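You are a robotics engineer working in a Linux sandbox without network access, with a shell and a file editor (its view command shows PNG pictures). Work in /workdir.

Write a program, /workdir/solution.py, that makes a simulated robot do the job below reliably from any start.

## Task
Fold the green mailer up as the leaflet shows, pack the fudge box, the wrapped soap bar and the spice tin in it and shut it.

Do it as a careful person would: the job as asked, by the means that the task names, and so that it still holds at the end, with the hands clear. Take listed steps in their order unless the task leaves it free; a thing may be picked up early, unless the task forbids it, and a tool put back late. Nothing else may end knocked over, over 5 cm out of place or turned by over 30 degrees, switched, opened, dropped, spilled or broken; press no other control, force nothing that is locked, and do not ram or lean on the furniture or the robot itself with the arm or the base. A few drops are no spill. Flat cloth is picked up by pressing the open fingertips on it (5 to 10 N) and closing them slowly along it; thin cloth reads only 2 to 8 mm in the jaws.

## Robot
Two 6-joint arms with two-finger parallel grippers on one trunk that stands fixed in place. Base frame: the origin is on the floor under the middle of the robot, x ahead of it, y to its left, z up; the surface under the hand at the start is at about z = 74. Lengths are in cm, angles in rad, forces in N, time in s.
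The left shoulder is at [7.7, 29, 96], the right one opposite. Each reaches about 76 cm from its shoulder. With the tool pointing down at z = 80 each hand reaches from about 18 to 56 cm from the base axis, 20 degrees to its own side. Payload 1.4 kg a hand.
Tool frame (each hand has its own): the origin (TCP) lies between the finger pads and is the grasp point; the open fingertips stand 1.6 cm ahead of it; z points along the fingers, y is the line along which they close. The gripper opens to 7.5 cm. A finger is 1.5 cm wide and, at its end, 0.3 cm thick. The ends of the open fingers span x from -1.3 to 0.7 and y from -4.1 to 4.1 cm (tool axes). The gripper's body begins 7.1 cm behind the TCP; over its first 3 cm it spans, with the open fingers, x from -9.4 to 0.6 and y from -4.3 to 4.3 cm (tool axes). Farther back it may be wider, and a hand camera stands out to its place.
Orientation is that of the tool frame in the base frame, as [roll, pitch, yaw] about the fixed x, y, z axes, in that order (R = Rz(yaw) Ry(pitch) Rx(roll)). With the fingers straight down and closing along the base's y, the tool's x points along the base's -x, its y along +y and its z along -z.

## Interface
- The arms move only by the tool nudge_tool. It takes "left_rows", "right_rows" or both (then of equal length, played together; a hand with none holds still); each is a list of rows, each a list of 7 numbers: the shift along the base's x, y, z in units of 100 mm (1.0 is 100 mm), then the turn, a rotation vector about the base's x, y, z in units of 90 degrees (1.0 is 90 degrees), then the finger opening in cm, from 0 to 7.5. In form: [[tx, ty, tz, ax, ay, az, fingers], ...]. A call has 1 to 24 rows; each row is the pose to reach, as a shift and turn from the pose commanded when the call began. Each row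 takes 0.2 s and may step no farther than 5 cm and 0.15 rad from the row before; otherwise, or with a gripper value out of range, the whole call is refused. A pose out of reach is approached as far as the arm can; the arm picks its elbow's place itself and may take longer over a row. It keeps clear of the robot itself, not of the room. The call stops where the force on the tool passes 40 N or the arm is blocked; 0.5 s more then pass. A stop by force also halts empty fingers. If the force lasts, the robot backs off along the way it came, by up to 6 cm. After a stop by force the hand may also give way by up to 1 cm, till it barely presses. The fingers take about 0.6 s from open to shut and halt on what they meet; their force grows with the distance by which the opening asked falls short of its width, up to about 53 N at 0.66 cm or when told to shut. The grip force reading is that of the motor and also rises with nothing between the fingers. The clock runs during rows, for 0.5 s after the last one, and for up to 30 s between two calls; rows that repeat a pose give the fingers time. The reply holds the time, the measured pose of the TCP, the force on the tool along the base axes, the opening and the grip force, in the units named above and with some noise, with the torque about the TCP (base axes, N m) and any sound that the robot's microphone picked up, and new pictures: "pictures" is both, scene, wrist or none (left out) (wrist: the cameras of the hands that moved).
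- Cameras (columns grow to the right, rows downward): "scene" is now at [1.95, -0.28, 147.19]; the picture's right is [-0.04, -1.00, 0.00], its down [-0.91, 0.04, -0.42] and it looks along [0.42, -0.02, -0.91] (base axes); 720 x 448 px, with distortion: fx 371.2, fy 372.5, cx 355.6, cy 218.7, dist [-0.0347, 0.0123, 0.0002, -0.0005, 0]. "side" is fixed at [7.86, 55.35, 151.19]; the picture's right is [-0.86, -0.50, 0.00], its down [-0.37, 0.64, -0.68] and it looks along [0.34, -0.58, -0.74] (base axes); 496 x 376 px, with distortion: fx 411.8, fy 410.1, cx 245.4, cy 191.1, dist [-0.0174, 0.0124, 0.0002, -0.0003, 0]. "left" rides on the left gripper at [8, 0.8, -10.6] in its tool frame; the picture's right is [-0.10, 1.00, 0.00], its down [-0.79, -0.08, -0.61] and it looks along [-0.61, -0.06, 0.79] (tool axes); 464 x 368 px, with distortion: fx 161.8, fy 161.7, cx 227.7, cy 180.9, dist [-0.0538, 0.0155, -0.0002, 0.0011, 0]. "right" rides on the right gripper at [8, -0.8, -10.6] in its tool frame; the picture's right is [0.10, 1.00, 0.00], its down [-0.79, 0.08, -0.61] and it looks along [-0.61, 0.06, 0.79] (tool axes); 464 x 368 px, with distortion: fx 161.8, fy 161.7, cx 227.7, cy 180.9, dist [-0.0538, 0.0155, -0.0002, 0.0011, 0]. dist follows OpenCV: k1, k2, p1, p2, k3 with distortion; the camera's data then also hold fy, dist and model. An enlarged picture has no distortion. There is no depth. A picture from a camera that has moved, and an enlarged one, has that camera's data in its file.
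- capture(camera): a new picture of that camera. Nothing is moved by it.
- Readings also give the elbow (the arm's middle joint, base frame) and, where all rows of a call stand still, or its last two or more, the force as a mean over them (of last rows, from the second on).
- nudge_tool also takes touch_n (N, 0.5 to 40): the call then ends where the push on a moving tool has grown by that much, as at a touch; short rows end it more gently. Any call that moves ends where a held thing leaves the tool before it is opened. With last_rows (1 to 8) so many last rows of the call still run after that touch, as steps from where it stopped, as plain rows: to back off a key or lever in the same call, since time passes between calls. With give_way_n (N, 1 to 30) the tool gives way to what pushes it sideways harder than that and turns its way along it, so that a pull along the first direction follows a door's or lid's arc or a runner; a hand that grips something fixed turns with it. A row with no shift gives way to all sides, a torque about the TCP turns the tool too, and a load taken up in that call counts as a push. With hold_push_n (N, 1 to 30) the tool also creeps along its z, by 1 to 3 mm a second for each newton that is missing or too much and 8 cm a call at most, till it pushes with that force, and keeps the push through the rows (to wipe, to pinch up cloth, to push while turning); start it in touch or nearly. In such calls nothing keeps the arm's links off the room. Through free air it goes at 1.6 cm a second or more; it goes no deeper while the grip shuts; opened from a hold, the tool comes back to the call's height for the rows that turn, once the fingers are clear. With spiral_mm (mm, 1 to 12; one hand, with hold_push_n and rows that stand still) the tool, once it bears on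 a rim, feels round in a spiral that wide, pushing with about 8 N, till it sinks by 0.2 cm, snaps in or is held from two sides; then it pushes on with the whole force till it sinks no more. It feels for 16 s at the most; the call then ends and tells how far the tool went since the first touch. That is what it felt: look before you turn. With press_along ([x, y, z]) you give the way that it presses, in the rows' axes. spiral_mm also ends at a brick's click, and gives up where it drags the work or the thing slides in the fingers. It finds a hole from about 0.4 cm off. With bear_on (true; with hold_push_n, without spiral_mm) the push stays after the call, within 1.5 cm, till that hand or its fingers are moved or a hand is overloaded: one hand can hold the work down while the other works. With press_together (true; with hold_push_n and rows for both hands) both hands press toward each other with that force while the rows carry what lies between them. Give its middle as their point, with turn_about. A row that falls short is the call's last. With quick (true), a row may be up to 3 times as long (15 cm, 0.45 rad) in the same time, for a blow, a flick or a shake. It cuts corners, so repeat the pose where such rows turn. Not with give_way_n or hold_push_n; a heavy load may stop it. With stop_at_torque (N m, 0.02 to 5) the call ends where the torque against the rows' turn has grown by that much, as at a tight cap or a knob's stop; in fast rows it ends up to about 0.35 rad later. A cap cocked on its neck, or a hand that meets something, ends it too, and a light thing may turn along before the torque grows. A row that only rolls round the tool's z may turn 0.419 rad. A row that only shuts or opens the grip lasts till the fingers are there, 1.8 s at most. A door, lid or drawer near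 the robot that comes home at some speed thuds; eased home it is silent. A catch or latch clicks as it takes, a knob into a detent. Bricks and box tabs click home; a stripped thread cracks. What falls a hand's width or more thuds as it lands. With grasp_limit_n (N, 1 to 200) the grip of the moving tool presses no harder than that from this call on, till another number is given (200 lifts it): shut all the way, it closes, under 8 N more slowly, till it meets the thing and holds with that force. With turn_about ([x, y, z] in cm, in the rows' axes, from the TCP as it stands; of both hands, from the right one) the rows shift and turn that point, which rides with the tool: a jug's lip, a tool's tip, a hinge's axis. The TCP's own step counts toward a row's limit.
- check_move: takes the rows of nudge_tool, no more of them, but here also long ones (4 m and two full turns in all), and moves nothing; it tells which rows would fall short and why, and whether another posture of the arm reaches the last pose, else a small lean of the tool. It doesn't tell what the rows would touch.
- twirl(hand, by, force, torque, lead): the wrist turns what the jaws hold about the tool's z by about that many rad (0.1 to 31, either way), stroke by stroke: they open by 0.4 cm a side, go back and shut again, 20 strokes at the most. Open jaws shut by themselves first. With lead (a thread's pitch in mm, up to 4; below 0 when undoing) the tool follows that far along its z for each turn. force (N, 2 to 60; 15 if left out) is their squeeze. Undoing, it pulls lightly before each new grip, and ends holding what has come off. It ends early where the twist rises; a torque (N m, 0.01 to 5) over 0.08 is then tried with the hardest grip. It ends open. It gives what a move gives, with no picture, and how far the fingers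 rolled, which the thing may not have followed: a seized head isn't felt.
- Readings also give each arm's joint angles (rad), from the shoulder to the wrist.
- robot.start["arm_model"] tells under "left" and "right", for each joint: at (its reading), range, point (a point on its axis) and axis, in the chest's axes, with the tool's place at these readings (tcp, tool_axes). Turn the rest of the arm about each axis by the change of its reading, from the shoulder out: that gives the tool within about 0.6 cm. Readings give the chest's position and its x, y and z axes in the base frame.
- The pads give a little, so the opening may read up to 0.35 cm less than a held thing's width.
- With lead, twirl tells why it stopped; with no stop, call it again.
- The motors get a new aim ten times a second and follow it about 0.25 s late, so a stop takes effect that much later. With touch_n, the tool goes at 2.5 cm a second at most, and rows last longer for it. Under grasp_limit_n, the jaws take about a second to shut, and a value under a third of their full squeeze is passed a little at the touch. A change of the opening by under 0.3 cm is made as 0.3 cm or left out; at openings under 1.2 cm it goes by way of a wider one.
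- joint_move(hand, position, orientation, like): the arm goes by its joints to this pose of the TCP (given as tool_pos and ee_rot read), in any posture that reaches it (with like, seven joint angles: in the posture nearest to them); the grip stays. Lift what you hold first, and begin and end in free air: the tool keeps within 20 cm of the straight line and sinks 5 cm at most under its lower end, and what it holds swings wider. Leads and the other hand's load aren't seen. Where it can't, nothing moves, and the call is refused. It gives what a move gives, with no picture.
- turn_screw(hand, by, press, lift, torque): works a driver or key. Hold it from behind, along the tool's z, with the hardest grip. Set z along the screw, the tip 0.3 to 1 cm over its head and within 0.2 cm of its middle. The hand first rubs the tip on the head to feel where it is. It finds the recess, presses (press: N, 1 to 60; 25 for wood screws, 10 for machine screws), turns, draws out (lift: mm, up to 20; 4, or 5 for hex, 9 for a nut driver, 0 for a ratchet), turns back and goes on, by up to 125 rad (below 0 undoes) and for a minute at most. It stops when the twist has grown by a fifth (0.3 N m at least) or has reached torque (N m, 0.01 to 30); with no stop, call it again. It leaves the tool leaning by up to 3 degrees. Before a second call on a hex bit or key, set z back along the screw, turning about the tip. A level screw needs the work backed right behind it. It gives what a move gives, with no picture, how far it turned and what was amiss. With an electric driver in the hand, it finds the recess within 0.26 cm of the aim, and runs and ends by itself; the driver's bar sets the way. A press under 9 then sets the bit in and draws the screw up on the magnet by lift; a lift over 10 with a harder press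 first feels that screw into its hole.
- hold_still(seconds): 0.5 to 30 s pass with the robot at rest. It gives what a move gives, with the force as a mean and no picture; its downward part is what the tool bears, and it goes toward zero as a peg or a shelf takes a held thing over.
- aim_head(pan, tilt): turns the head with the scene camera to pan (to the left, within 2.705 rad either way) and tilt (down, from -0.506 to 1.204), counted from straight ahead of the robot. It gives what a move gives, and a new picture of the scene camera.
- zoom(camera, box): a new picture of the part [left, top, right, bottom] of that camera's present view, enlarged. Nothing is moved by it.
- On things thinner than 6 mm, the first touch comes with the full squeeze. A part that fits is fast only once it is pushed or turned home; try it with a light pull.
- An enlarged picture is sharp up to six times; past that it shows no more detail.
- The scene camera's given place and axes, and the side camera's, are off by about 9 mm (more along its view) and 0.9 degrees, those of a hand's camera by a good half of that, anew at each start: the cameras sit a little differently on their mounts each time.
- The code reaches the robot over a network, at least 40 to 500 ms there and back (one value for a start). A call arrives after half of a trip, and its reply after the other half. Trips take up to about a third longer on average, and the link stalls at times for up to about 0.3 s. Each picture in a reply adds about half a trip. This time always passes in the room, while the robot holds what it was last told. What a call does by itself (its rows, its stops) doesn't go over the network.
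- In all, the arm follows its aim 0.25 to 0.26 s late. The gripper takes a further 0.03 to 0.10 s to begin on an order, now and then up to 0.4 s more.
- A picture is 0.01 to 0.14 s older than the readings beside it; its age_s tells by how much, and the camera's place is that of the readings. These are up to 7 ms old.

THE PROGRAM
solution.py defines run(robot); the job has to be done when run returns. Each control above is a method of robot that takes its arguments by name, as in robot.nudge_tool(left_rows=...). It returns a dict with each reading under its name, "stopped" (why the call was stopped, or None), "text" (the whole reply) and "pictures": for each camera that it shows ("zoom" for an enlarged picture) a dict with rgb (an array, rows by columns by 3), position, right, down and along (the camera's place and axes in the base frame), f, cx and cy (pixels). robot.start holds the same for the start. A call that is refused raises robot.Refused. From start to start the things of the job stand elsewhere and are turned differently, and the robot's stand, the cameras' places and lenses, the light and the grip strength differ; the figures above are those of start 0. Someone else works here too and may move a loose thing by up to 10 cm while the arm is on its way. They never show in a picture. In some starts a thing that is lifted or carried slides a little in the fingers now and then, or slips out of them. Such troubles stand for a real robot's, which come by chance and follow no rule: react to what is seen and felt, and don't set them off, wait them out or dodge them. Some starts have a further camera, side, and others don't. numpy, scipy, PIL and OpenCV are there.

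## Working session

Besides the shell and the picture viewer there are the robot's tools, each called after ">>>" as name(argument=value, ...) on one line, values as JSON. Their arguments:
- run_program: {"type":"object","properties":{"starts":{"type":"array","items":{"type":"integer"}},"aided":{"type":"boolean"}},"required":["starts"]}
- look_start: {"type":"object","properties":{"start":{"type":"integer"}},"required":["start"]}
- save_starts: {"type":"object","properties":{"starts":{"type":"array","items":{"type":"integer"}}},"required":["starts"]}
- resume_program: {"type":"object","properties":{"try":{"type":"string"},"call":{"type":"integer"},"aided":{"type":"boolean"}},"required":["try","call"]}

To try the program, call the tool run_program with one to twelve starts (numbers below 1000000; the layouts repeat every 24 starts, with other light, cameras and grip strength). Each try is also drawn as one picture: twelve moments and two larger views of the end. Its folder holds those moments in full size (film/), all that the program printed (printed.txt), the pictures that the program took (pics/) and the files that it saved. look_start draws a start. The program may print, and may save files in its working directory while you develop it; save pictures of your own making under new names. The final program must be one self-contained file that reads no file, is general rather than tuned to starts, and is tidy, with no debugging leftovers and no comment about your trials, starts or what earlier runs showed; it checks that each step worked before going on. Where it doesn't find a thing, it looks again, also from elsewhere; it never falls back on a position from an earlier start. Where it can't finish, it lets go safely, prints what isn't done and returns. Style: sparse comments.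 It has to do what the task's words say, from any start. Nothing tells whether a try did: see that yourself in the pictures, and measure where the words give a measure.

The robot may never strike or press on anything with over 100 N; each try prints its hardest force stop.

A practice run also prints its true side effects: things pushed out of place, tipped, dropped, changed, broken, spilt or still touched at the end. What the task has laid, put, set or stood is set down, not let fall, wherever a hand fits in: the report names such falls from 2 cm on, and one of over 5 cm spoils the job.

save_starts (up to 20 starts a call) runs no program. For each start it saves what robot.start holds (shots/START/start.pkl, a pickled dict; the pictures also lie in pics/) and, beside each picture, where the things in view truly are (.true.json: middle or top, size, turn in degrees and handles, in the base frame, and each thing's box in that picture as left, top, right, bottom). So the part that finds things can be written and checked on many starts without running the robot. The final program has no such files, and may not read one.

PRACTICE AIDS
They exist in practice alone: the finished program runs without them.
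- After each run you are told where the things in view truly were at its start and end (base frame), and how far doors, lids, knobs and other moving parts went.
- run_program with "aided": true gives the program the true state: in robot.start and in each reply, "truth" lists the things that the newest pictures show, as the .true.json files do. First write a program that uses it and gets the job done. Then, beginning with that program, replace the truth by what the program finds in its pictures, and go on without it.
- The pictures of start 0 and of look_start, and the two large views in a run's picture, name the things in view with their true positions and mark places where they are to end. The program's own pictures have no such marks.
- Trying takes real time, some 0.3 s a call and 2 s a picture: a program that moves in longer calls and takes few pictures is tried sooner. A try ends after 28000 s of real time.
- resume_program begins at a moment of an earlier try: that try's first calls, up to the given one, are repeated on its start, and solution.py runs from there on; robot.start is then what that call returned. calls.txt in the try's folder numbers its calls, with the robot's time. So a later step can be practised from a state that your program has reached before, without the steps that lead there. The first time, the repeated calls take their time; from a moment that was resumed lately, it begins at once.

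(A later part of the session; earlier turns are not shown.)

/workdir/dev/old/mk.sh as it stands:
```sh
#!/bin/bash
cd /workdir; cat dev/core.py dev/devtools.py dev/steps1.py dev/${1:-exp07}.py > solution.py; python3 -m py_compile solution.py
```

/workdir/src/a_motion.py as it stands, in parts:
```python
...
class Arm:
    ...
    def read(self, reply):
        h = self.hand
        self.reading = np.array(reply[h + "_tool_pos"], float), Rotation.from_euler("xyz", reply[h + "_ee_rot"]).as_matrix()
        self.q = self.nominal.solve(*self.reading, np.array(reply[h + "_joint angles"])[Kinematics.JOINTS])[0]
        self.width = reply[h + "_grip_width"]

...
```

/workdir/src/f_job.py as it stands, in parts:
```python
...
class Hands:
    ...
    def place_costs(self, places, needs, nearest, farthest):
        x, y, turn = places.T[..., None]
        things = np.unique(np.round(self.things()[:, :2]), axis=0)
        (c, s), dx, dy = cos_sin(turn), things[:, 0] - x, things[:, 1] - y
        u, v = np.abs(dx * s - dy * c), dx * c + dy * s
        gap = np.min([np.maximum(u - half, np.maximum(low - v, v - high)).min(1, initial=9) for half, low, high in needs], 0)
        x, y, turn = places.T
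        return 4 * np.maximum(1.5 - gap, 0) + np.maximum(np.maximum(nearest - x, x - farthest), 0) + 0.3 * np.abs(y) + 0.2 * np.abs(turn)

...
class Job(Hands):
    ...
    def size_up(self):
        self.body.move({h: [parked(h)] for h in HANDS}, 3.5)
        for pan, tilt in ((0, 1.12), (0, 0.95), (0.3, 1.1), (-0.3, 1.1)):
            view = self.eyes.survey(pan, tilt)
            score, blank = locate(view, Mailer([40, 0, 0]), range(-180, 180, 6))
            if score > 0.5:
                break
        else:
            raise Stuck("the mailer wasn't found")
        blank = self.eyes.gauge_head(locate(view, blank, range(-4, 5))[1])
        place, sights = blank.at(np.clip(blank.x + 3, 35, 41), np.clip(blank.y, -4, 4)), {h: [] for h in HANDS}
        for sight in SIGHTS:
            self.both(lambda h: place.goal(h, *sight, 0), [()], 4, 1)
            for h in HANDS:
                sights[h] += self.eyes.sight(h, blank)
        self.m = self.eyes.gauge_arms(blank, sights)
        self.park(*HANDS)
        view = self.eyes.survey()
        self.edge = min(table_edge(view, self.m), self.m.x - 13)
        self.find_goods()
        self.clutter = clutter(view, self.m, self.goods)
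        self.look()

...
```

```bash
cd /workdir; sed -n 300,600p src/f_job.py; cat dev/harness.py dev/mk.sh
```

```text
        self.go({h: near.raised(7)})
        self.one(h, [near], 2.5)
        self.sweep(h, lambda *args: at_front_wall(m, h, *args), m["front"], ((27, 38), (50, 62), (72, 85), (100, 115), (130, 142)), 1)
        self.one(h, [pressing(142, 10)], 2.5)
        self.release()
        self.one(h, [pressing(150, 20), pressing(158, 27)], 1, 5)
        clear = at_front_wall(m, h, 80, 0, 1.5)
        self.one(h, [pressing(145, 8)] + [at_front_wall(m, h, fold, 0) for fold in (120, 100, 80)] + [clear, clear.raised(8)], 2)
        self.m = m.folded({"front": 82})

    def freer_hand(self):
        return min(HANDS, key=lambda h: self.awkwardness(h, [under_lid(self.m, h, 20, 0, 13, 16.5)])[0] + SIDE[h])

    def raise_back(self):
        self.bring(ROOM_CREASED, max(31.5, self.edge + 4.5), max(33.5, self.edge + 6.5))
        h = self.freer_hand()
        self.hold(OTHER[h], (5.5, -2.5), slant(5, 3), OUTWARD, 22)
        m, start = self.m, self.m["back"]

        def under(fold, gain=0):
            return under_lid(m, h, fold, gain, 13, ramp(fold, [20, 60], [9, 6.5]))

        beside, clear = under_lid(m, h, start, 0, 13, 16.5, 0.3), under_lid(m, h, 48, 0, 13, 18)
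        self.go({h: beside.raised(5)})
        self.one(h, [beside, under(start)], 1.8)
        self.sweep(h, under, start, ((35, 50), (65, 80), (92, 102)))
        self.one(h, [under(85), under(65), under(48), clear, clear.raised(5)], 2.5)
        self.m = m.folded({"back": 50})

    def fold_back(self):
        self.bring(ROOM_WALLED, max(31.5, self.edge + 4.5), max(34.5, self.edge + 6.5))
        h = self.freer_hand()
        self.hold(OTHER[h], (15.6, -1), slant(32, 0), FRONT, 22)
        m, start = self.m, self.m["back"] + 5

        def under(fold, gain=0):
            return under_lid(m, h, fold, gain, ramp(fold, [60, 80, 110, 135], [11, 13, 13, 9.5]), ramp(fold, [20, 70, 120], [10.5, 7, 3]))

        self.go({h: under_lid(m, h, start, 0, 11, 17, 1)})
        self.sweep(h, under, start, ((75, 90), (105, 120, 135)))
        self.one(h, [on_back_wall(m, h, *args) for args in ((138, 7, 2), (139, 4.6, 3))], 1, 1)
        self.one(h, [on_back_wall(m, h, *args) for args in ((145, 5, 18), (150, 5, 24))], 1, 6)
        self.one(h, [on_back_wall(m, h, 140, 4.8, 4), on_back_wall(m, h, 132, 8, 0), under(115), under(95), under(80),
                     under_lid(m, h, 80, 0, 11, 17)], 2)
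        self.m = m.folded({"back": 82})

    def hold_inside(self, h):
        if not self.latched:
            self.bring(ROOM_WALLED, max(37.5, self.edge + 11), max(40.5, self.edge + 13))
        self.hold(h, (6.5, 0.3), *tilted(0, 31), 20)

    def fold_ears(self, h):
        self.hold_inside(OTHER[h])
        for wall in ("back", "front"):
            m, ear = self.m, f"{h} {wall} ear"
            if m[ear] < 70:
                self.approach({h: at_ear(m, h, wall, m[ear], 0, 1.5)}, 4 if wall == "back" else 7)
                self.sweep(h, lambda *args: at_ear(m, h, wall, *args), m[ear], ((20, 45, 70), (90, 115, 135), (150, 160)))
                back = [at_ear(m, h, wall, fold, 0) for fold in (150, 125, 100, 78)]
                self.one(h, back + [back[-1].backed(8)], 2)
                self.m = m.folded({ear: 82})
                self.park(h)
                self.look({ear: 82})

    def push_wing_back(self, h):
        self.hold_inside(OTHER[h])
        m = self.m
        way = [m.goal(h, (12.8, v, 12.5), slant(25, 55), FRONT, 0, push * Y) for v, push in ((1, 0), (4.5, 0), (9, 3))]
        self.approach({h: way[0]}, 3)
        self.one(h, way[1:] + way[:1], 1.5)

    def lift_side(self, h):
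        self.hold_inside(OTHER[h])
        m, start = self.m, max(self.m[h + " outer"], 0)
        slope = max(48, start + inner_roll(m, h) + 4)

        def side(fold, least, *args):
            return lifting_side(m, h, max(fold, start), max(least, slope - 48 + min(least, 48)), *args)

        self.go({h: side(0, 44, 9, 5)})
        self.one(h, [side(0, 46, 5, 4.5), side(0, 48, 2.8, 1.5), side(0, 48, 2.8, 0)], 1.5, 3)
        self.one(h, [side(*args, 2.8, 0, 2) for args in ((10, 50), (30, 60), (50, 70), (70, 82), (92, 92))], 1.5)
        self.one(h, [side(70, 82, 2.8, 0), side(50, 75, 2.8, 0), side(50, 75, 2.8, 4), side(50, 75, 8, 4.5)], 2)
        self.m = m.folded({h + " outer": 43})

    @property
    def latched(self):
        return [h for h in HANDS if self.m[h + " outer"] > 78]

    def roll_side(self, h):
        other, first = OTHER[h], not self.latched
        if first:
            self.hold_inside(other)
        else:
            self.go({other: astride_side(self.m, other, 8.5, 3.5)})
            self.one(other, [astride_side(self.m, other, *args) for args in ((2.5, 3.5), (2, 1.2), (1.8, 0, 6, -3))], 1.5, 3)
            self.look()
        m = self.m
        self.go({h: rolling_side(m, h, 23, 7, 45, 4.5)})
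        self.one(h, [rolling_side(m, h, 20.5, 4, 55, 4.5)], 2.5)
        self.one(h, [rolling_side(m, h, *args) for args in (
            (13.6, 4, 55, 4.5, 1.5), (12, 4.6, 42, 4.5, 1.5, 1), (10.6, 4.6, 28, 4.5, 1.5, 2), (10.5, 4.6, 25, 4.5, 0.5, 2))], 1)
        self.m = m.folded({h + " outer": 85, h + " top": 60, h + " inner": 60})
        if first:
            self.release()
            self.stand_wall(other, "front")
            self.free_wall(other, "front")
            self.stand_wall(other, "back")
        for args in ((10.3, 3.8, 10, 4.5, 1, 4), (10.1, 3, 3, 3.8, 0, 4), (10.1, 2.4, 0, 2.5, 0, 3), (10.1, 2.4, 0, 1.3, 0, 2)):
            self.one(h, [rolling_side(m, h, *args)], 1, 1)
        self.m = m.folded({h + " outer": 90, h + " top": 90, h + " inner": 90})
        if first:
            self.free_wall(other, "back")
            self.park(other)
        self.seat(h)
        leaving = [h] if first else HANDS
        self.body.fingers(dict.fromkeys(leaving, 3))
        self.body.move({hand: [astride_side(m, hand, z, 3) for z in (2.5, 8.5)] for hand in leaving}, 1.5)

    def stand_wall(self, h, wall):
        """Stands a long wall upright by its ear, so that the other ears lie low enough for the inner wall to pass."""
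        m, fold = self.m, np.clip(self.m[wall], 55, 88)
        self.approach({h: round_ear(m, h, wall, fold, 4, u=9.9).backed(2)}, 6)
        self.one(h, [round_ear(m, h, wall, fold, 4, u=9.9)], 1.5)
        self.one(h, [round_ear(m, h, wall, fold, grip) for grip in (2, 0)], 1, 4, grasp_limit_n=15)
        self.one(h, [round_ear(m, h, wall, (fold + 92) / 2, 0, 6), round_ear(m, h, wall, 92, 0, 11 if wall == "front" else 16)], 1, 2)

    def free_wall(self, h, wall):
        loose = round_ear(self.m, h, wall, 90, 3)
        self.one(h, [loose.opened(0), loose], 1, 2, grasp_limit_n=200)
        self.one(h, [loose.backed(8)], 2)

    def seat(self, h):
        """Presses the ridge down with the palm and works the jaws till the tabs click into their slots."""
        arm = self.body.arm[h]
        arm.contact = PALM
        for z, grip, press in [(2.2, 0.6, 0)] + [(2, 1.2, 2), (1.6, 1.2, 12), (1.6, 1.2, 22), (1.6, 0, 24), (1.6, 1.3, 20), (1.8, 0, 3)] * 3:
            arm.grip = grip
            self.one(h, [astride_side(self.m, h, z, grip, press)], 1, 4)
            if "click" in self.body.heard:
                break
        self.one(h, [astride_side(self.m, h, 1.8, 1.2)], 1)
        arm.contact = TIP

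    # ------------------------------------------------------------ the goods

    def pack(self, kind, u):
        self.bring(ROOM_BOX, max(38, self.edge + 11), max(42, self.edge + 13))
        self.find_goods()
        found = [good for good in self.goods if good.kind == kind]
        if not found:
            return
        good = min(found, key=lambda good: good.centre[0])
        h, m = "left" if good.centre[1] > 0 else "right", self.m
        self.goods.remove(good)
        foot, width = good.centre * (X + Y) + TABLE * Z, good.size[1]
        axes = [rot(Z, good.turn + turn) for turn in range(0, 360, 30 if kind == "tin" else 180)]
        taking = [round_good(kind, foot, R, 7.5) for R in axes]
        taking = taking[np.argmin(self.awkwardness(h, taking))]
        self.go({h: taking.raised(7)}, grasp_limit_n=20)
        self.one(h, [taking], 2)
        self.body.settle(h)
        if norm(self.body.arm[h].shortfall) > 0.7 or not self.in_jaws(h, good):
            raise Stopped("the good isn't between the fingers")
        self.body.fingers({h: 0}, 6)
        if abs(self.body.arm[h].width - width + 0.1) > 0.45:
            raise Stopped("the good isn't gripped right")
        tip = -12 * np.sign(u)
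        axes = m.R @ rot(Y, tip) @ frame(Z, OUTWARD * SIDE[h] if kind == "tin" else FRONT)
        place = vec(u, 0 if kind == "tin" else 0.4, 0.4 + abs(np.sin(rad(tip))) * width / 2)
        laying = round_good(kind, m.point(place), axes, 0)
        above = laying.shifted(m.R @ vec(8 * np.sin(rad(tip)), -0.8, 8.5))
        self.one(h, [taking.opened(0).raised(6)], 2, carrying=True)
        self.go({h: above}, 4.2, carrying=True)
        self.body.settle(h)
        self.one(h, [laying], 1.2, carrying=True)
        self.body.settle(h)
        self.body.fingers({h: width + 0.7}, grasp_limit_n=200)
        self.one(h, [above.opened(width + 0.7)], 1.5)
        self.unpacked[kind] -= 1
        self.packed.append(kind)

    def in_jaws(self, h, good):
        self.eyes.wrist(h)
        return True

    # ------------------------------------------------------------ the lid

    def shut_lid(self):
        self.goods, wings = [], [h + " wing" for h in HANDS]
        self.achieve("the wings aren't bent", lambda m: min(m[wing] for wing in wings) > 36,
                     self.bend_wings, expected=dict.fromkeys(wings, 50))
        self.achieve("the flap isn't bent", lambda m: m["flap"] > 56, self.bend_flap, "right", expected={"flap": 70})
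        self.achieve("the lid isn't lowered", lambda m: lid_tilt(m) > 18 and min(m[wing] for wing in wings) > 74,
                     self.lower_lid, expected={"lid": 29, **dict.fromkeys(wings, 86)})
        self.achieve("the lid isn't shut", lambda m: lid_tilt(m) > 84, self.tuck_flap, "right",
                     expected={"lid": 90, "flap": 88, **dict.fromkeys(wings, 90)})

    def square_up(self):
        self.bring(ROOM_BOX, max(39, self.edge + 11), max(42, self.edge + 13))
        return self.m

    def bend_wings(self):
        m = self.square_up()

        def wing(h, left, right, grip=0, r=4):
            return round_wing(m, h, max(left if h == "left" else right, m[h + " wing"]), grip, r)

        self.go({h: wing(h, -20, -20, 6, 9) for h in HANDS})
        self.both(wing, [(-20, -20, 6)], 2.5)
        self.body.fingers(dict.fromkeys(HANDS, 0), 5)
        self.both(wing, [(20, 20), (45, 45), (65, 65), (65, 85), (65, 102), (82, 82), (102, 65), (78, 58), (54, 54)], 1.5)
        self.body.fingers(dict.fromkeys(HANDS, 3))
        self.both(wing, [(52, 52, 3, 10)], 2.5)
        self.m = m.folded({h + " wing": 50 for h in HANDS})

    def bend_flap(self, h):
        m = self.square_up()
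        start = max(12, lid_tilt(m) + m["flap"])
        self.go({h: at_flap(m, h, start + 16, 6, 8)})
        self.one(h, [at_flap(m, h, start + 8, 6)], 2.5)
        self.one(h, [at_flap(m, h, start, grip) for grip in (2, 0)], 1, 3)
        self.one(h, [at_flap(m, h, fold, 0, press=5, lid=-fold / 20) for fold in (25, 40, 55, 70, 82) if fold > start or fold > 80], 1.5)
        self.one(h, [at_flap(m, h, fold, grip, s, press, 0, tilt) for fold, grip, s, press, tilt in (
            (82, 2, 2.8, 5, 75), (88, 5, 3.2, 5, 58), (105, 7, 3.4, 6, 45), (122, 7, 3.4, 7, 45), (140, 7, 3.4, 8, 48))], 1.2, 2)
        self.one(h, [at_flap(m, h, fold, 7, s, tilt=45) for fold, s in ((115, 3.4), (85, 3.4), (60, 5), (50, 8))], 2)
        self.m = m.folded({"flap": 70})

    def lower_lid(self):
        """Sweeps both wings in between loosely held jaws and leads the lid forward with them."""
        m = self.square_up()
        start = lid_tilt(m)

        def lid(h, *args):
            return round_lid(m, h, *args)

        def pull(fold):
            up, inner = panel_axes(Z, FRONT, fold)
            return inner * ramp(fold, [0, 55], [0.3, 1.8]) - 1.5 * up

        self.go({h: lid(h, start, 18, 3, 4.5, 8.5) for h in HANDS})
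        self.both(lid, [(start, 14, 3, 4.5)], 2.5)
        self.body.settle(*HANDS)
        self.both(lid, [(start, 11.5, 3, 4.5), (start, 8.7, 2.9, 4.3), (start, 7, 2.6, 3.6), (start, 5.9, 1.95, 2.1)], 1, 1)
        self.both(lid, [(fold, 5.9, 1.95, 2.1, 6.8, pull(fold)) for fold in (12, 25, 40, 52, 60) if fold > start or fold > 55], 1.5, 2)
        self.both(lid, [(50, 5.9, 2.1, 2.3), (38, 6.5, 2.6, 3.8)], 1, 1)
        self.both(lid, [(38, 11, 2.4, 3.8), (35, 18, 2.2, 3.8)], 1.3)
        self.m = m.folded({"lid": 29, **{h + " wing": 86 for h in HANDS}})

    def tuck_flap(self, h):
        """Pinches the flap under over the lid's corner, lowers it behind the front wall and presses the lid home."""
        m = self.m
        lid = max(lid_tilt(m), 30)
        self.approach({h: over_corner(m, h, lid_tilt(m), m["flap"], 4, 5, 4, least_tilt=15)}, 5)
        for fold, *args in ((lid + 8, 85, 4.1, 5, 1.5, 1, 8), (lid + 12, 104, 4.2, 5, 0.7, 1.5), (46, 118, 4.2, 5, 0, 1.5),
                            (50, 128, 4.1, 5, 0, 2), (60, 128, 3.9, 5.5, 0, 3), (71, 124, 3.6, 6, 0, 4)):
            self.one(h, [over_corner(m, h, max(min(fold, 71), lid), *args)], 1, 1)
        for args in ((73, 6.3, 4, 8, 5.3), (76, 6.5, 5, 3), (86, 7, 7), (93, 7, 12, -3)):
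            self.one(h, [on_lid(m, h, *args)], 1, 2)
        self.one(h, [on_lid(m, h, 90, 6.5), on_lid(m, h, 90, 6.5).raised(8)], 2)
        self.m = m.folded({"lid": 90, "flap": 88})


def run(robot):
    job = Job(robot)
    try:
        job.run()
    except (Stuck, Stopped) as why:
        print(f"Not finished: {why}")
        job.let_go()
    else:
        print("The mailer is folded, packed and shut.")

# ================================================================ DEV HARNESS
import pickle, builtins, time, traceback, os
np.set_printoptions(precision=1, suppress=True, linewidth=200)
def log(*a):
    with open("log.txt", "a") as f: builtins.print(*a, file=f)
def print(*a): log("PRINT", *a); builtins.print(*[str(x)[:160] for x in a])
TRUE = {"front wall": "front", "back wall": "back", "lid": "lid"}
for _h in HANDS:
    TRUE.update({f"{_h} outer wall": f"{_h} outer", f"{_h} wall top": f"{_h} top", f"{_h} inner wall": f"{_h} inner",
                 f"{_h} front ear": f"{_h} front ear", f"{_h} back ear": f"{_h} back ear", f"{_h} lid wing": f"{_h} wing"})
GOODS = {"fudge box": "block", "wrapped soap bar": "block", "spice tin": "tin"}
def short(n): return "".join(w[0] for w in n.split()).upper() if " " in n else n
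class Spy:
    def __init__(s, robot):
        s.robot = robot; s.start = robot.start; s.Refused = robot.Refused; s.things = {}; s.n = 0; s.t = 0; s.fresh = set(); s.shown = {}; s.job = None; s.G = None; s.pic = None
        s.note(robot.start, "start")
    def note(s, r, name):
        s.t = r.get("t", s.t)
        for p in (r.get("pictures") or {}).values(): s.pic = p
        for l in r["text"].split("\n"):
            if not re.match(r"(t:|stops so far|left_|right_|chest|head pan|(left|right) joints allow|[0-9.]+ times|$)", l): log(f"  >>[{s.n}]", l[:230])
        s.fresh = set()
        for t in r.get("truth") or []:
            n = t["name"].replace("green mailer ", ""); n = TRUE.get(n, "flap" if "flap" in n else n)
            s.things[n] = t; s.fresh.add(n)
    def derive(s):
        T, F = s.things, s.fresh
        if "green mailer" not in F: return
        c = vec(*T["green mailer"]["centre"]); a = rad(T["green mailer"]["yaw"]); u0 = vec(np.cos(a), np.sin(a), 0)
        vs = [vec(*T[f"{h} {n}"]["axis"]) * -SIDE[h] for h in HANDS for n in ("outer", "top", "inner") if f"{h} {n}" in F]
        us = [(vec(*T[f"{h} outer"]["pivot"]) - c) * SIDE[h] for h in HANDS if f"{h} outer" in F]
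        u = unit(sum(us)) if us else u0
        if u0 @ u < 0: u0 = -u0
        if len(us) < 2: u = u0
        u = unit(u + u0)
        tilt = T["green mailer"]["tilt"]
        v = unit(sum(vs)) if vs else np.cross(Z, u) * np.cos(rad(tilt)) - Z * np.sin(rad(tilt)); v = unit(v - u * (u @ v)); w = np.cross(u, v)
        rock = -np.degrees(np.arcsin(v[2])); o = c + v * 5.65 - np.cross(Z, u) * 5.65
        s.pose = vec(o[0], o[1], (np.degrees(np.arctan2(u[1], u[0])) + 180) % 180 - 90)
        def ang(part, sign):
            d = [vec(*T[f"{h} {part}"]["axis"]) * -SIDE[h] for h in HANDS if f"{h} {part}" in F]
            return np.degrees(np.arctan2(sign * sum(d) @ w, sum(d) @ v)) if d else None
        def put(n, val):
            if n not in F and val is not None: T[n] = dict(now=(val + 60) % 360 - 60); F.add(n)
        put("base", rock if abs(rock) > 1.5 else 0); put("front", ang("front ear", -1)); put("back", ang("back ear", 1))
        l = ang("wing", 1)
        if l is not None and "back" in T: put("lid", l - T["back"]["now"])
    def mapped(s, p, turn=0):
        if s.G is None: return vec(*p), turn
        a, b = s.G; q = b.point(a.local(vec(*p))); return q, turn + b.turn - a.turn
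    def truth(s, m):
        s.derive()
        if not hasattr(s, "pose"): return m
        p, turn = s.mapped((*s.pose[:2], TABLE), s.pose[2])
        return m.folded({n: s.things[n]["now"] for n in NAMES if n in s.fresh}).at(p[0], p[1], turn)
    def changes(s):
        s.derive(); out = []
        if "green mailer" in s.fresh:
            p, turn = s.mapped((*s.pose[:2], TABLE), s.pose[2]); p = vec(p[0], p[1], turn / 4)
            if norm(p - s.shown.get("box", 0)) > 0.35: s.shown["box"] = p; out.append(f"box({p[0]:.1f},{p[1]:.1f},{turn:.0f})")
        for n in NAMES:
            if n in s.fresh and abs(s.things[n]["now"] - s.shown.get(n, 0)) > 2.5: s.shown[n] = s.things[n]["now"]; out.append(f"{short(n)}={s.shown[n]:.0f}")
        for n in GOODS:
            if n in s.fresh and norm(vec(*s.things[n]["centre"]) - s.shown.get(n, 0)) > 0.6:
                s.shown[n] = vec(*s.things[n]["centre"]); out.append(f"{n.split()[-2]}{s.job.m.local(s.mapped(s.shown[n])[0]) if s.job and s.job.m else s.shown[n]}t{s.things[n]['tilt']}")
        return " ".join(out)
    def __getattr__(s, name):
        f = getattr(s.robot, name)
        def call(*a, **k):
            r = f(*a, **k); s.n += 1; s.note(r, name); return r
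        return call

_play = Body.play
def logged_play(b, rows, **k):
    try: _play(b, rows, **k)
    finally:
        s = b.robot; m = s.job.m
        if rows and m:
            out = []
            for h in rows:
                a = b.arm[h]
                if norm(a.here.p - parked(h).p) > 4: out.append(f"{h[0]}{m.local(a.point(), h)} d{(m.local(m.origin + a.shortfall, h))} g{a.width:.1f}")
            ch = s.changes()
            if out or ch: log(f" [{s.n}]", *out, "|", ch)
Body.play = logged_play

_mailer, _goods, _gauge, _wrist = Eyes.mailer, Eyes.goods, Eyes.gauge_arms, Eyes.wrist
STORE = []
def store(kind, view, pic, **k):
    if MOCK: return
    ok, png = cv2.imencode(".png", pic["rgb"])
    with open("views.pkl", "ab") as f: pickle.dump(dict(kind=kind, pic={**pic, "rgb": png}, pose=view.pose, **k), f)
def dev_mailer(e, expected, changed):
    s = e.robot
    if MOCK: return expected
    fresh = set()
    if s.things and SPY_ZOOMS:
        for sgn in (-1, 1):
            e.close_up(expected.point(vec((sgn * 11, -7, 0), (sgn * 22, 14, 14))), 2); fresh |= s.fresh
    view = e.close_up(expected.surface(), 5); pic = s.pic; s.fresh |= fresh
    true = s.truth(expected) if s.things else None
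    store("mailer", view, pic, balls=e.balls(), n=s.n, expected=expected.state, changed=list(changed), true=true and true.state, fresh=[n for n in NAMES if n in s.fresh], step=s.step, goods={n: (s.mapped(s.things[n]["centre"], s.things[n]["yaw"])) for n in GOODS if n in s.things})
    m = true
    if not USE_TRUTH:
        t0 = time.process_time(); m = follow(view, expected, changed)
        if true: log(f"   err{(m.state - true.state)[:3]}", *[f"{short(n)}:{m[n]:.0f}/{true[n]:.0f}" for n in NAMES if n in s.fresh and abs(m[n] - true[n]) > 5 and n[-3:] not in ("top", "ner")], *[f"{h[0]}roll:{inner_roll(m, h):.0f}/{inner_roll(true, h):.0f}" for h in HANDS if abs(inner_roll(m, h) - inner_roll(true, h)) > 7], f"{time.process_time() - t0:.1f}s")
    log(f"LOOK[{s.n}] ({m.x:.1f},{m.y:.1f},{m.turn:.0f})", *[f"{short(n)}={m[n]:.0f}" + ("?" if USE_TRUTH and n not in s.fresh else "") for n in NAMES if abs(m[n]) > 2]); s.changes()
    return m
Eyes.mailer = dev_mailer
def true_goods(s, kind):
    return [Good(kind, *s.mapped(s.things[n]["centre"], s.things[n]["yaw"]), s.things[n]["size"][0]) for n, k in GOODS.items() if k == kind and n in s.things]
def dev_goods(e, kind, count, allowed, floor=0.0):
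    s = e.robot
    found = [] if MOCK else _goods(e, kind, count, allowed, floor); true = true_goods(s, kind)
    for g in found:
        t = min(true, key=lambda t: norm(t.centre - g.centre)) if true else g
        log(f"   {kind} {g.centre} turn {g.turn:.0f} contrast {g.contrast:.2f} err {g.centre - t.centre} {(g.turn - t.turn + 90) % 180 - 90 if kind != 'tin' else 0:.0f}")
    if MOCK or GOODS_TRUTH: return [g for g in true if allowed[tuple(np.round((g.centre[:2] - GRID[0, 0]) / CELL).astype(int))]][:count]
    return found
Eyes.goods = dev_goods
def dev_gauge(e, blank, sights):
    s = e.robot
    new = blank if MOCK else _gauge(e, blank, sights)
    if s.things:
        if not MOCK: e.close_up(new.surface(), 5)
        true = s.truth(new); s.G = (true, new)
        log("gauge", {h: len(v) for h, v in sights.items()}, "frame error", new.state[:3] - true.state[:3], "head", e.fix * vec(1, 1, 1, 57, 57, 57))
    for h, arm in e.body.arm.items():
        if not MOCK: log("  ", h, "residuals", np.round([norm(change_between(pose, nudged(arm.kin.pose(q), e.mount[h]))[:3] * 1) * 10 for q, pose, w in [(q, (p[0] + new.origin - blank.origin, p[1]), w) for q, p, w in sights[h]]], 1), "mm; offsets", np.degrees(arm.nominal.at - arm.kin.at))
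    return new
Eyes.gauge_arms = dev_gauge
def dev_wrist(e, h):
    view = _wrist(e, h); s = e.robot
    if s.job.m: store("wrist", view, s.pic, balls=e.balls(), n=s.n, hand=h, step=s.step, tool=e.body.arm[h].kin.pose(e.body.arm[h].q), goods={n: (s.mapped(s.things[n]["centre"], s.things[n]["yaw"])) for n in GOODS if n in s.fresh})
    return view
Eyes.wrist = dev_wrist

class Done(Exception): pass
_achieve, _size_up = Job.achieve, Job.size_up
def save(job, k):
    s = job.body.robot; job.body.robot = job.eyes.robot = None
    if not MOCK: pickle.dump(dict(job={**vars(job), "body": {**vars(job.body), "arm": {h: {**vars(a), "kin": vars(a.kin), "nominal": vars(a.nominal)} for h, a in job.body.arm.items()}}, "eyes": {k: v for k, v in vars(job.eyes).items() if k not in ("body", "wide")}, "m": job.m.state, "goods": [vars(g) for g in job.goods]}, start={k: ({c: {**p, "rgb": None} for c, p in v.items()} if k == "pictures" else v) for k, v in s.start.items()}, n=s.n, things=s.things, G=s.G and [m.state for m in s.G], wide={**vars(job.eyes.wide), "image": None, "hidden": None}), open(f"ck{k}.pkl", "wb"))
    job.body.robot = job.eyes.robot = s
def dev_achieve(job, what, done, step, *args, **k):
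    s = job.body.robot; s.k = getattr(s, "k", 0) + 1 if "k" in vars(s) else 1
    if RESUME and s.k < RESUME[1]: return
    if s.k > LAST: raise Done()
    def logged(*a):
        s.step = step.__name__; save(job, s.k) if not os.path.exists(f"ck{s.k}.pkl") else save(job, f"{s.k}_{s.n}")
        log(f"== {s.k} {step.__name__} {a} call {s.n} t {s.t:.0f}"); s.tried.append(f"{s.k}"); return step(*a)
    logged.__name__ = step.__name__
    return _achieve(job, what, done, logged, *args, **k)
Job.achieve = dev_achieve
def dev_size_up(job):
    if not RESUME:
        _size_up(job); log("edge", job.edge, "clutter", len(job.clutter))
Job.size_up = dev_size_up
def bare(cls, d):
    o = object.__new__(cls); vars(o).update(d); return o
def run(robot):
    s = Spy(robot); s.step = "size_up"; s.tried = []
    if RESUME:
        ck = pickle.load(open(f"/workdir/runs/{RESUME[0]}/ck{RESUME[2] if len(RESUME) > 2 else RESUME[1]}.pkl", "rb")); s.start, s.n = ck["start"], ck["n"]; s.things = ck["things"] | s.things; s.G = ck["G"] and [Mailer(g) for g in ck["G"]]
    job = s.job = Job(s)
    if RESUME:
        d = ck["job"]; vars(job).update({k: v for k, v in d.items() if k not in ("body", "eyes")}); job.m = Mailer(d["m"]); job.goods = [bare(Good, g) for g in d["goods"]]
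        for h, a in d["body"]["arm"].items(): vars(job.body.arm[h]).update({**a, "kin": bare(Kinematics, a["kin"]), "nominal": bare(Kinematics, a["nominal"])})
        vars(job.eyes).update({**d["eyes"], "robot": s, "wide": bare(View, ck["wide"])})
    try: job.run(); print("FINISHED")
    except Done: print("until here")
    except (Stuck, Stopped) as why: print("NOT FINISHED", why); job.let_go()
    except Exception: log(traceback.format_exc()); print("CRASH", traceback.format_exc()[-150:])
    print("steps", " ".join(s.tried), f"t {s.t:.0f}")
#!/bin/bash
# mk.sh "python settings": builds the dev solution.py;  mk.sh final: builds the clean one
cd /workdir
if [ "$1" = final ]; then cat src/*.py > solution.py; else
( cat src/*.py; echo "MOCK, USE_TRUTH, GOODS_TRUTH, SPY_ZOOMS, RESUME, LAST = False, False, False, True, None, 99"; echo "$1"; cat dev/harness.py ) > solution.py; fi
python3 -m py_compile solution.py
```

```bash
cd /workdir; cat dev/mock.py; python3 - <<'E'
import re
p='src/f_job.py'; s=open(p).read()
s=s.replace("np.clip(blank.x + 3, 35, 41)","np.clip(blank.x + 3, 36.5, 41)")
s=s.replace("np.maximum(np.maximum(nearest - x, x - farthest), 0) + 0.3","np.maximum(np.maximum(6 * (nearest - x), x - farthest), 0) + 0.3")
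open(p,'w').write(s)
E
V=1 python3 dev/mock.py 22 2>&1 | head -60
```

```text
"""Kinematic dry run: python3 dev/mock.py layouts... ; prints reach, keep-out and clearance troubles."""
import sys, glob, json, pickle, os, time
src = "".join(open(f).read() for f in sorted(glob.glob("/workdir/src/*.py")))
exec(src + "\nMOCK, USE_TRUTH, GOODS_TRUTH, SPY_ZOOMS, RESUME, LAST = True, True, True, False, None, 99\n" + open("/workdir/dev/harness.py").read())
os.chdir("/tmp")
class Mock:
    Refused = KeyError
    def __init__(s, n):
        s.start = pickle.load(open(f"/workdir/shots/{n}/start.pkl", "rb")); T = {}
        for f in sorted(glob.glob(f"/workdir/shots/{n}/pics/*.true.json")):
            d = json.load(open(f))
            for t in (d if isinstance(d, list) else d.get("things", d)): T.setdefault(t["name"], t)
        s.start["truth"] = list(T.values()); s.arm = {h: Arm(h, s.start) for h in HANDS}; s.t = 0; s.bad = {}
    def flag(s, what, value):
        key = (s.spy.k if "k" in vars(s.spy) else 0, s.spy.step, what); s.bad[key] = max(s.bad.get(key, -99), value)
    def nudge_tool(s, left_rows=None, right_rows=None, **k):
        rows = {h: r for h, r in (("left", left_rows), ("right", right_rows)) if r}; base = {h: s.arm[h].sent for h in rows}; job = s.spy.job
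        assert len({len(r) for r in rows.values()}) == 1
        free = job.m and sys._getframe(5).f_code.co_name == "go"
        room = Room(np.r_[job.things(), job.m.surface()] if free else job.clutter) if job.m else None
        for i in range(len(next(iter(rows.values())))):
            for h, r in rows.items():
                a, r = s.arm[h], r[i]; p, R = base[h][0] + vec(*r[:3]) * 10, turned(vec(*r[3:6]) * np.pi / 2) @ base[h][1]
                assert norm(p - a.sent[0]) < 5 and norm(rotvec(R @ a.sent[1].T)) < 0.15 and 0 <= r[6] <= 7.5
                a.sent = p, R; a.q, miss = a.kin.solve(p, R, a.q); a.width = r[6]
                if miss > 1.5: s.flag(h + " cmd miss", miss)
                cam = p + R @ vec(8, 0, -11.7)
                if cam[0] < 19 and cam[2] < 93: s.flag(h + " keepout", 19 - cam[0])
                if room:
                    c, rr = a.kin.spheres(a.q, a.width); keep = slice(None) if free else c[:, 2] > 79; gap = (room.clearance(c) - rr)[keep].min()
                    if gap < 0.3: s.flag(h + (" route" if free else " clutter/body"), -gap)
            (c1, r1), (c2, r2) = (a.kin.spheres(a.q, a.width) for a in s.arm.values())
            gap = (norm(c1[:, None] - c2, axis=-1) - r1[:, None] - r2).min()
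            if gap < 4.2: s.flag("arms gap", -gap)
            s.t += 0.2
        s.t += 0.9; out = dict(stopped=None, text="heard: click" if s.spy.step == "roll_side" else "", t=s.t)
        for h, a in s.arm.items():
            b = job.body.arm[h]; p, R = b.nominal.pose(b.want)
            w = a.width if a.width > 0.3 else 4.6 if s.spy.step == "pack" else 0.2
            out.update({h + "_tool_pos": p, h + "_ee_rot": Rotation.from_matrix(R).as_euler("xyz"), h + "_joint angles": np.insert(b.want, 2, 0), h + "_grip_width": w})
        return out
    def aim_head(s, **k): return dict(text="", pictures=s.start["pictures"])
    capture = aim_head
_path = Arm.path
def path(a, goal, speed):
    out = _path(a, goal, speed); p, R = a.kin.pose(out[-1, :6]); miss = norm(np.r_[p - goal.p, 20 * rotvec(R @ goal.R.T)])
    if miss > 0.3: R0.flag(a.hand + " IK miss", miss)
    return out
Arm.path = path
Eyes.gauge_head = lambda e, blank: blank
Eyes.sight = lambda e, h, blank: []
Eyes.wrist = lambda e, h: None
Job.in_jaws = lambda *a: True
_spy = Spy.__init__
def spy(s, robot): _spy(s, robot); robot.spy = s; s.keep = set(s.fresh)
Spy.__init__ = spy
def truth(s, m): s.fresh = set(s.keep); s.derive(); s.fresh = set(); return m.at(*s.pose)
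Spy.truth = truth
log = lambda *a: None
if os.environ.get("V"): log = builtins.print
for n in map(int, sys.argv[1:]):
    R0 = Mock(n); t0 = time.time(); builtins.print("layout", n); run(R0)
    for (k, step, what), v in R0.bad.items(): builtins.print(f"   {k} {step}: {what} {v:.1f}")
    builtins.print(f"   cpu {time.time() - t0:.0f}")
layout 22
gauge {'left': 0, 'right': 0} frame error [ 2.5  1.6 -2. ] head [0. 0. 0. 0. 0. 0.]
edge 29.5 clutter 6813
== 1 raise_inner_walls () call 18 t 53
 [19] l[ 9.9 -4.1  9. ] d[-0.  0.  0.] g0.2 r[10.2 -2.9  9. ] d[0. 0. 0.] g0.2 | 
 [20] l[ 8.8 -2.8  2.2] d[-0.  0.  0.] g0.2 r[ 8.9 -1.9  2.2] d[0. 0. 0.] g0.2 | 
 [21] l[ 8.5 -2.4  0.3] d[-0.  0.  0.] g0.2 r[ 8.5 -1.6  0.3] d[0. 0. 0.] g0.2 | 
 [22] l[ 7.7 -4.9  0.3] d[-0.  0.  0.] g0.2 r[ 9.3 -3.4  0.3] d[0. 0. 0.] g0.2 | 
 [23] l[ 6.8 -7.4  0.3] d[-0.  0.  0.] g0.2 r[10.  -5.3  0.3] d[0. 0. 0.] g0.2 | 
 [24] l[ 6.7 -7.7  0.3] d[-0.  0.  0.] g0.2 r[10.1 -5.   0.3] d[0. 0. 0.] g0.2 | 
 [25] l[ 6.7 -7.7  0.3] d[-0.  0.  0.] g0.2 r[10.1 -5.   0.3] d[0. 0. 0.] g0.2 | 
 [26] l[ 8.1 -9.4  9. ] d[-0.  0.  0.] g0.2 r[11.8 -6.4  9. ] d[0. 0. 0.] g0.2 | 
 [29] l[20.5 -0.6  5. ] d[-0.  0.  0.] g7.5 r[20.5 -0.6  5. ] d[0. 0. 0.] g7.5 | 
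 [30] l[20.5 -0.6  1. ] d[-0.  0.  0.] g7.5 r[20.5 -0.6  1. ] d[0. 0. 0.] g7.5 | 
 [31] l[18.9 -0.6  1. ] d[-0.  0.  0.] g7.5 r[18.9 -0.6  1. ] d[0. 0. 0.] g7.5 | 
 [32] l[13.  -0.6  6.4] d[-0.  0.  0.] g7.5 r[13.  -0.6  6.4] d[0. 0. 0.] g7.5 | 
 [33] l[19.5 -0.   9.3] d[-0.  0.  0.] g7.5 r[19.5 -0.   9.3] d[0. 0. 0.] g7.5 | 
== 2 start_creases () call 34 t 86
 [35] l[21.6 -0.   6.4] d[-0.  0.  0.] g7.5 r[21.6 -0.   6.4] d[0. 0. 0.] g7.5 | 
 [36] l[17.5 -0.   1.8] d[-0.  0.  0.] g7.5 r[17.5 -0.   1.8] d[0. 0. 0.] g7.5 | 
 [37] l[17.5 -0.   1.8] d[-0.  0.  0.] g0.2 r[17.5 -0.   1.8] d[0. 0. 0.] g0.2 | 
 [39] l[17.5 -6.   1.8] d[-0.  0.  0.] g0.2 r[17.5 -6.   1.8] d[0. 0. 0.] g0.2 | 
 [40] l[17.5 -6.   1.8] d[-0.  0.  0.] g1.5 r[17.5 -6.   1.8] d[0. 0. 0.] g1.5 | 
 [41] l[17.5 -6.   1.8] d[-0.  0.  0.] g1.5 r[17.5 -6.   1.8] d[0. 0. 0.] g1.5 | 
 [42] l[17.5 -6.   1.8] d[-0.  0.  0.] g0.2 r[17.5 -6.   1.8] d[0. 0. 0.] g0.2 | 
 [44] l[17.8  2.   1.8] d[-0.  0.  0.] g0.2 r[17.8  2.   1.8] d[0. 0. 0.] g0.2 | 
 [45] l[17.8 -0.   1.8] d[-0.  0.  0.] g2.5 r[17.8 -0.   1.8] d[0. 0. 0.] g2.5 | 
 [46] l[23.6 -0.   7.4] d[-0.  0.  0.] g4.0 r[23.6 -0.   7.4] d[0. 0. 0.] g4.0 | 
== 3 fold_front () call 47 t 119
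 [48] l[7.1 1.2 9.8] d[-0.  0.  0.] g0.2 | 
 [49] l[4.6 1.2 2.2] d[-0.  0.  0.] g0.2 | 
 [50] l[4.  1.2 0.3] d[-0.  0.  0.] g0.2 | 
 [51] r[ 5.  -9.4  8.3] d[0. 0. 0.] g7.5 | 
 [52] r[ 5.  -9.4  1.3] d[0. 0. 0.] g7.5 | 
 [53] r[ 5.  -7.6  1.3] d[0. 0. 0.] g7.5 l[4.  1.2 0.3] d[-0.  0.  0.] g0.2 | 
 [54] r[ 5.  -6.5  3.6] d[0. 0. 0.] g7.5 l[4.  1.2 0.3] d[-0.  0.  0.] g0.2 | 
 [55] r[ 5.  -4.9  5.1] d[0. 0. 0.] g6.7 l[4.  1.2 0.3] d[-0.  0.  0.] g0.2 | 
 [56] r[ 5.  -3.8  5.4] d[0. 0. 0.] g5.0 l[4.  1.2 0.3] d[-0.  0.  0.] g0.2 | 
 [57] r[ 5.  -1.9  4.9] d[0. 0. 0.] g4.0 l[4.  1.2 0.3] d[-0.  0.  0.] g0.2 | 
 [58] r[ 5.  -0.1  3.5] d[0. 0. 0.] g4.0 l[4.  1.2 0.3] d[-0.  0.  0.] g0.2 | 
 [59] l[4.  1.2 0.3] d[-0.  0.  0.] g0.2 | 
 [60] r[ 5.  -0.1  3.5] d[0. 0. 0.] g4.0 | 
 [61] l[7.1 1.2 9.8] d[-0.  0.  0.] g0.2 | 
 [62] r[5.  0.6 2.4] d[0. 0. 0.] g4.0 | 
 [63] r[ 5.  -5.6 13.4] d[0. 0. 0.] g5.4 | 
== 4 raise_back () call 64 t 157
 [65] l[ 9.  -3.8  9. ] d[-0.  0.  0.] g0.2 r[ 9.  -3.8  9. ] d[0. 0. 0.] g0.2 | 
 [66] l[ 7.8 -2.6  2.2] d[-0.  0.  0.] g0.2 r[ 7.8 -2.6  2.2] d[0. 0. 0.] g0.2 | 
 [67] l[ 7.5 -2.3  0.3] d[-0.  0.  0.] g0.2 r[ 7.5 -2.3  0.3] d[0. 0. 0.] g0.2 | 
 [68] l[ 7.5 -4.9  0.3] d[-0.  0.  0.] g0.2 r[ 7.5 -4.9  0.3] d[0. 0. 0.] g0.2 | 
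 [69] l[ 7.5 -7.6  0.3] d[-0.  0.  0.] g0.2 r[ 7.5 -7.6  0.3] d[0. 0. 0.] g0.2 | 
 [70] l[  7.5 -10.2   0.3] d[-0.  0.  0.] g0.2 r[  7.5 -10.2   0.3] d[0. 0. 0.] g0.2 | 
 [71] l[  7.5 -12.8   0.3] d[-0.  0.  0.] g0.2 r[  7.5 -12.8   0.3] d[0. 0. 0.] g0.2 | 
 [72] l[  7.5 -12.8   0.3] d[-0.  0.  0.] g0.2 r[  7.5 -12.8   0.3] d[0. 0. 0.] g0.2 | 
 [73] l[  7.5 -12.8   0.3] d[-0.  0.  0.] g0.2 r[  7.5 -12.8   0.3] d[0. 0. 0.] g0.2 | 
 [74] l[  7.5 -12.8   0.3] d[-0.  0.  0.] g0.2 r[  7.5 -12.8   0.3] d[0. 0. 0.] g0.2 | 
 [75] l[  9.  -14.3   9. ] d[-0.  0.  0.] g0.2 r[  9.  -14.3   9. ] d[0. 0. 0.] g0.2 | 
 [77] r[ 6.4 -3.  10.2] d[0. 0. 0.] g0.2 | 
 [78] r[ 5.7 -2.6  2.3] d[0. 0. 0.] g0.2 | 
 [79] r[ 5.5 -2.5  0.3] d[0. 0. 0.] g0.2 | 
```

```bash
cd /workdir; python3 dev/mock.py 22 1 2>&1 | tail -30; dev/mk.sh "USE_TRUTH=GOODS_TRUTH=True"
```

```text
layout 22
FINISHED
steps 1 2 3 4 5 6 7 9 11 13 15 16 17 18 19 20 21 22 t 734
   2 start_creases: left IK miss 5.1
   2 start_creases: right IK miss 5.1
   4 raise_back: left IK miss 2.0
   cpu 17
layout 1
FINISHED
steps 1 2 3 4 5 6 7 9 11 13 15 16 17 18 19 20 21 22 t 774
   3 fold_front: right route 1.0
   3 fold_front: right clutter/body 1.6
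   4 raise_back: left keepout 0.9
   4 raise_back: right keepout 0.9
   5 fold_back: left keepout 1.3
   5 fold_back: left clutter/body -0.0
   5 fold_back: right keepout 1.3
   5 fold_back: right clutter/body -0.0
   6 fold_ears: left keepout 0.4
   6 fold_ears: right keepout 0.3
   15 roll_side: left keepout 0.0
   cpu 21
```

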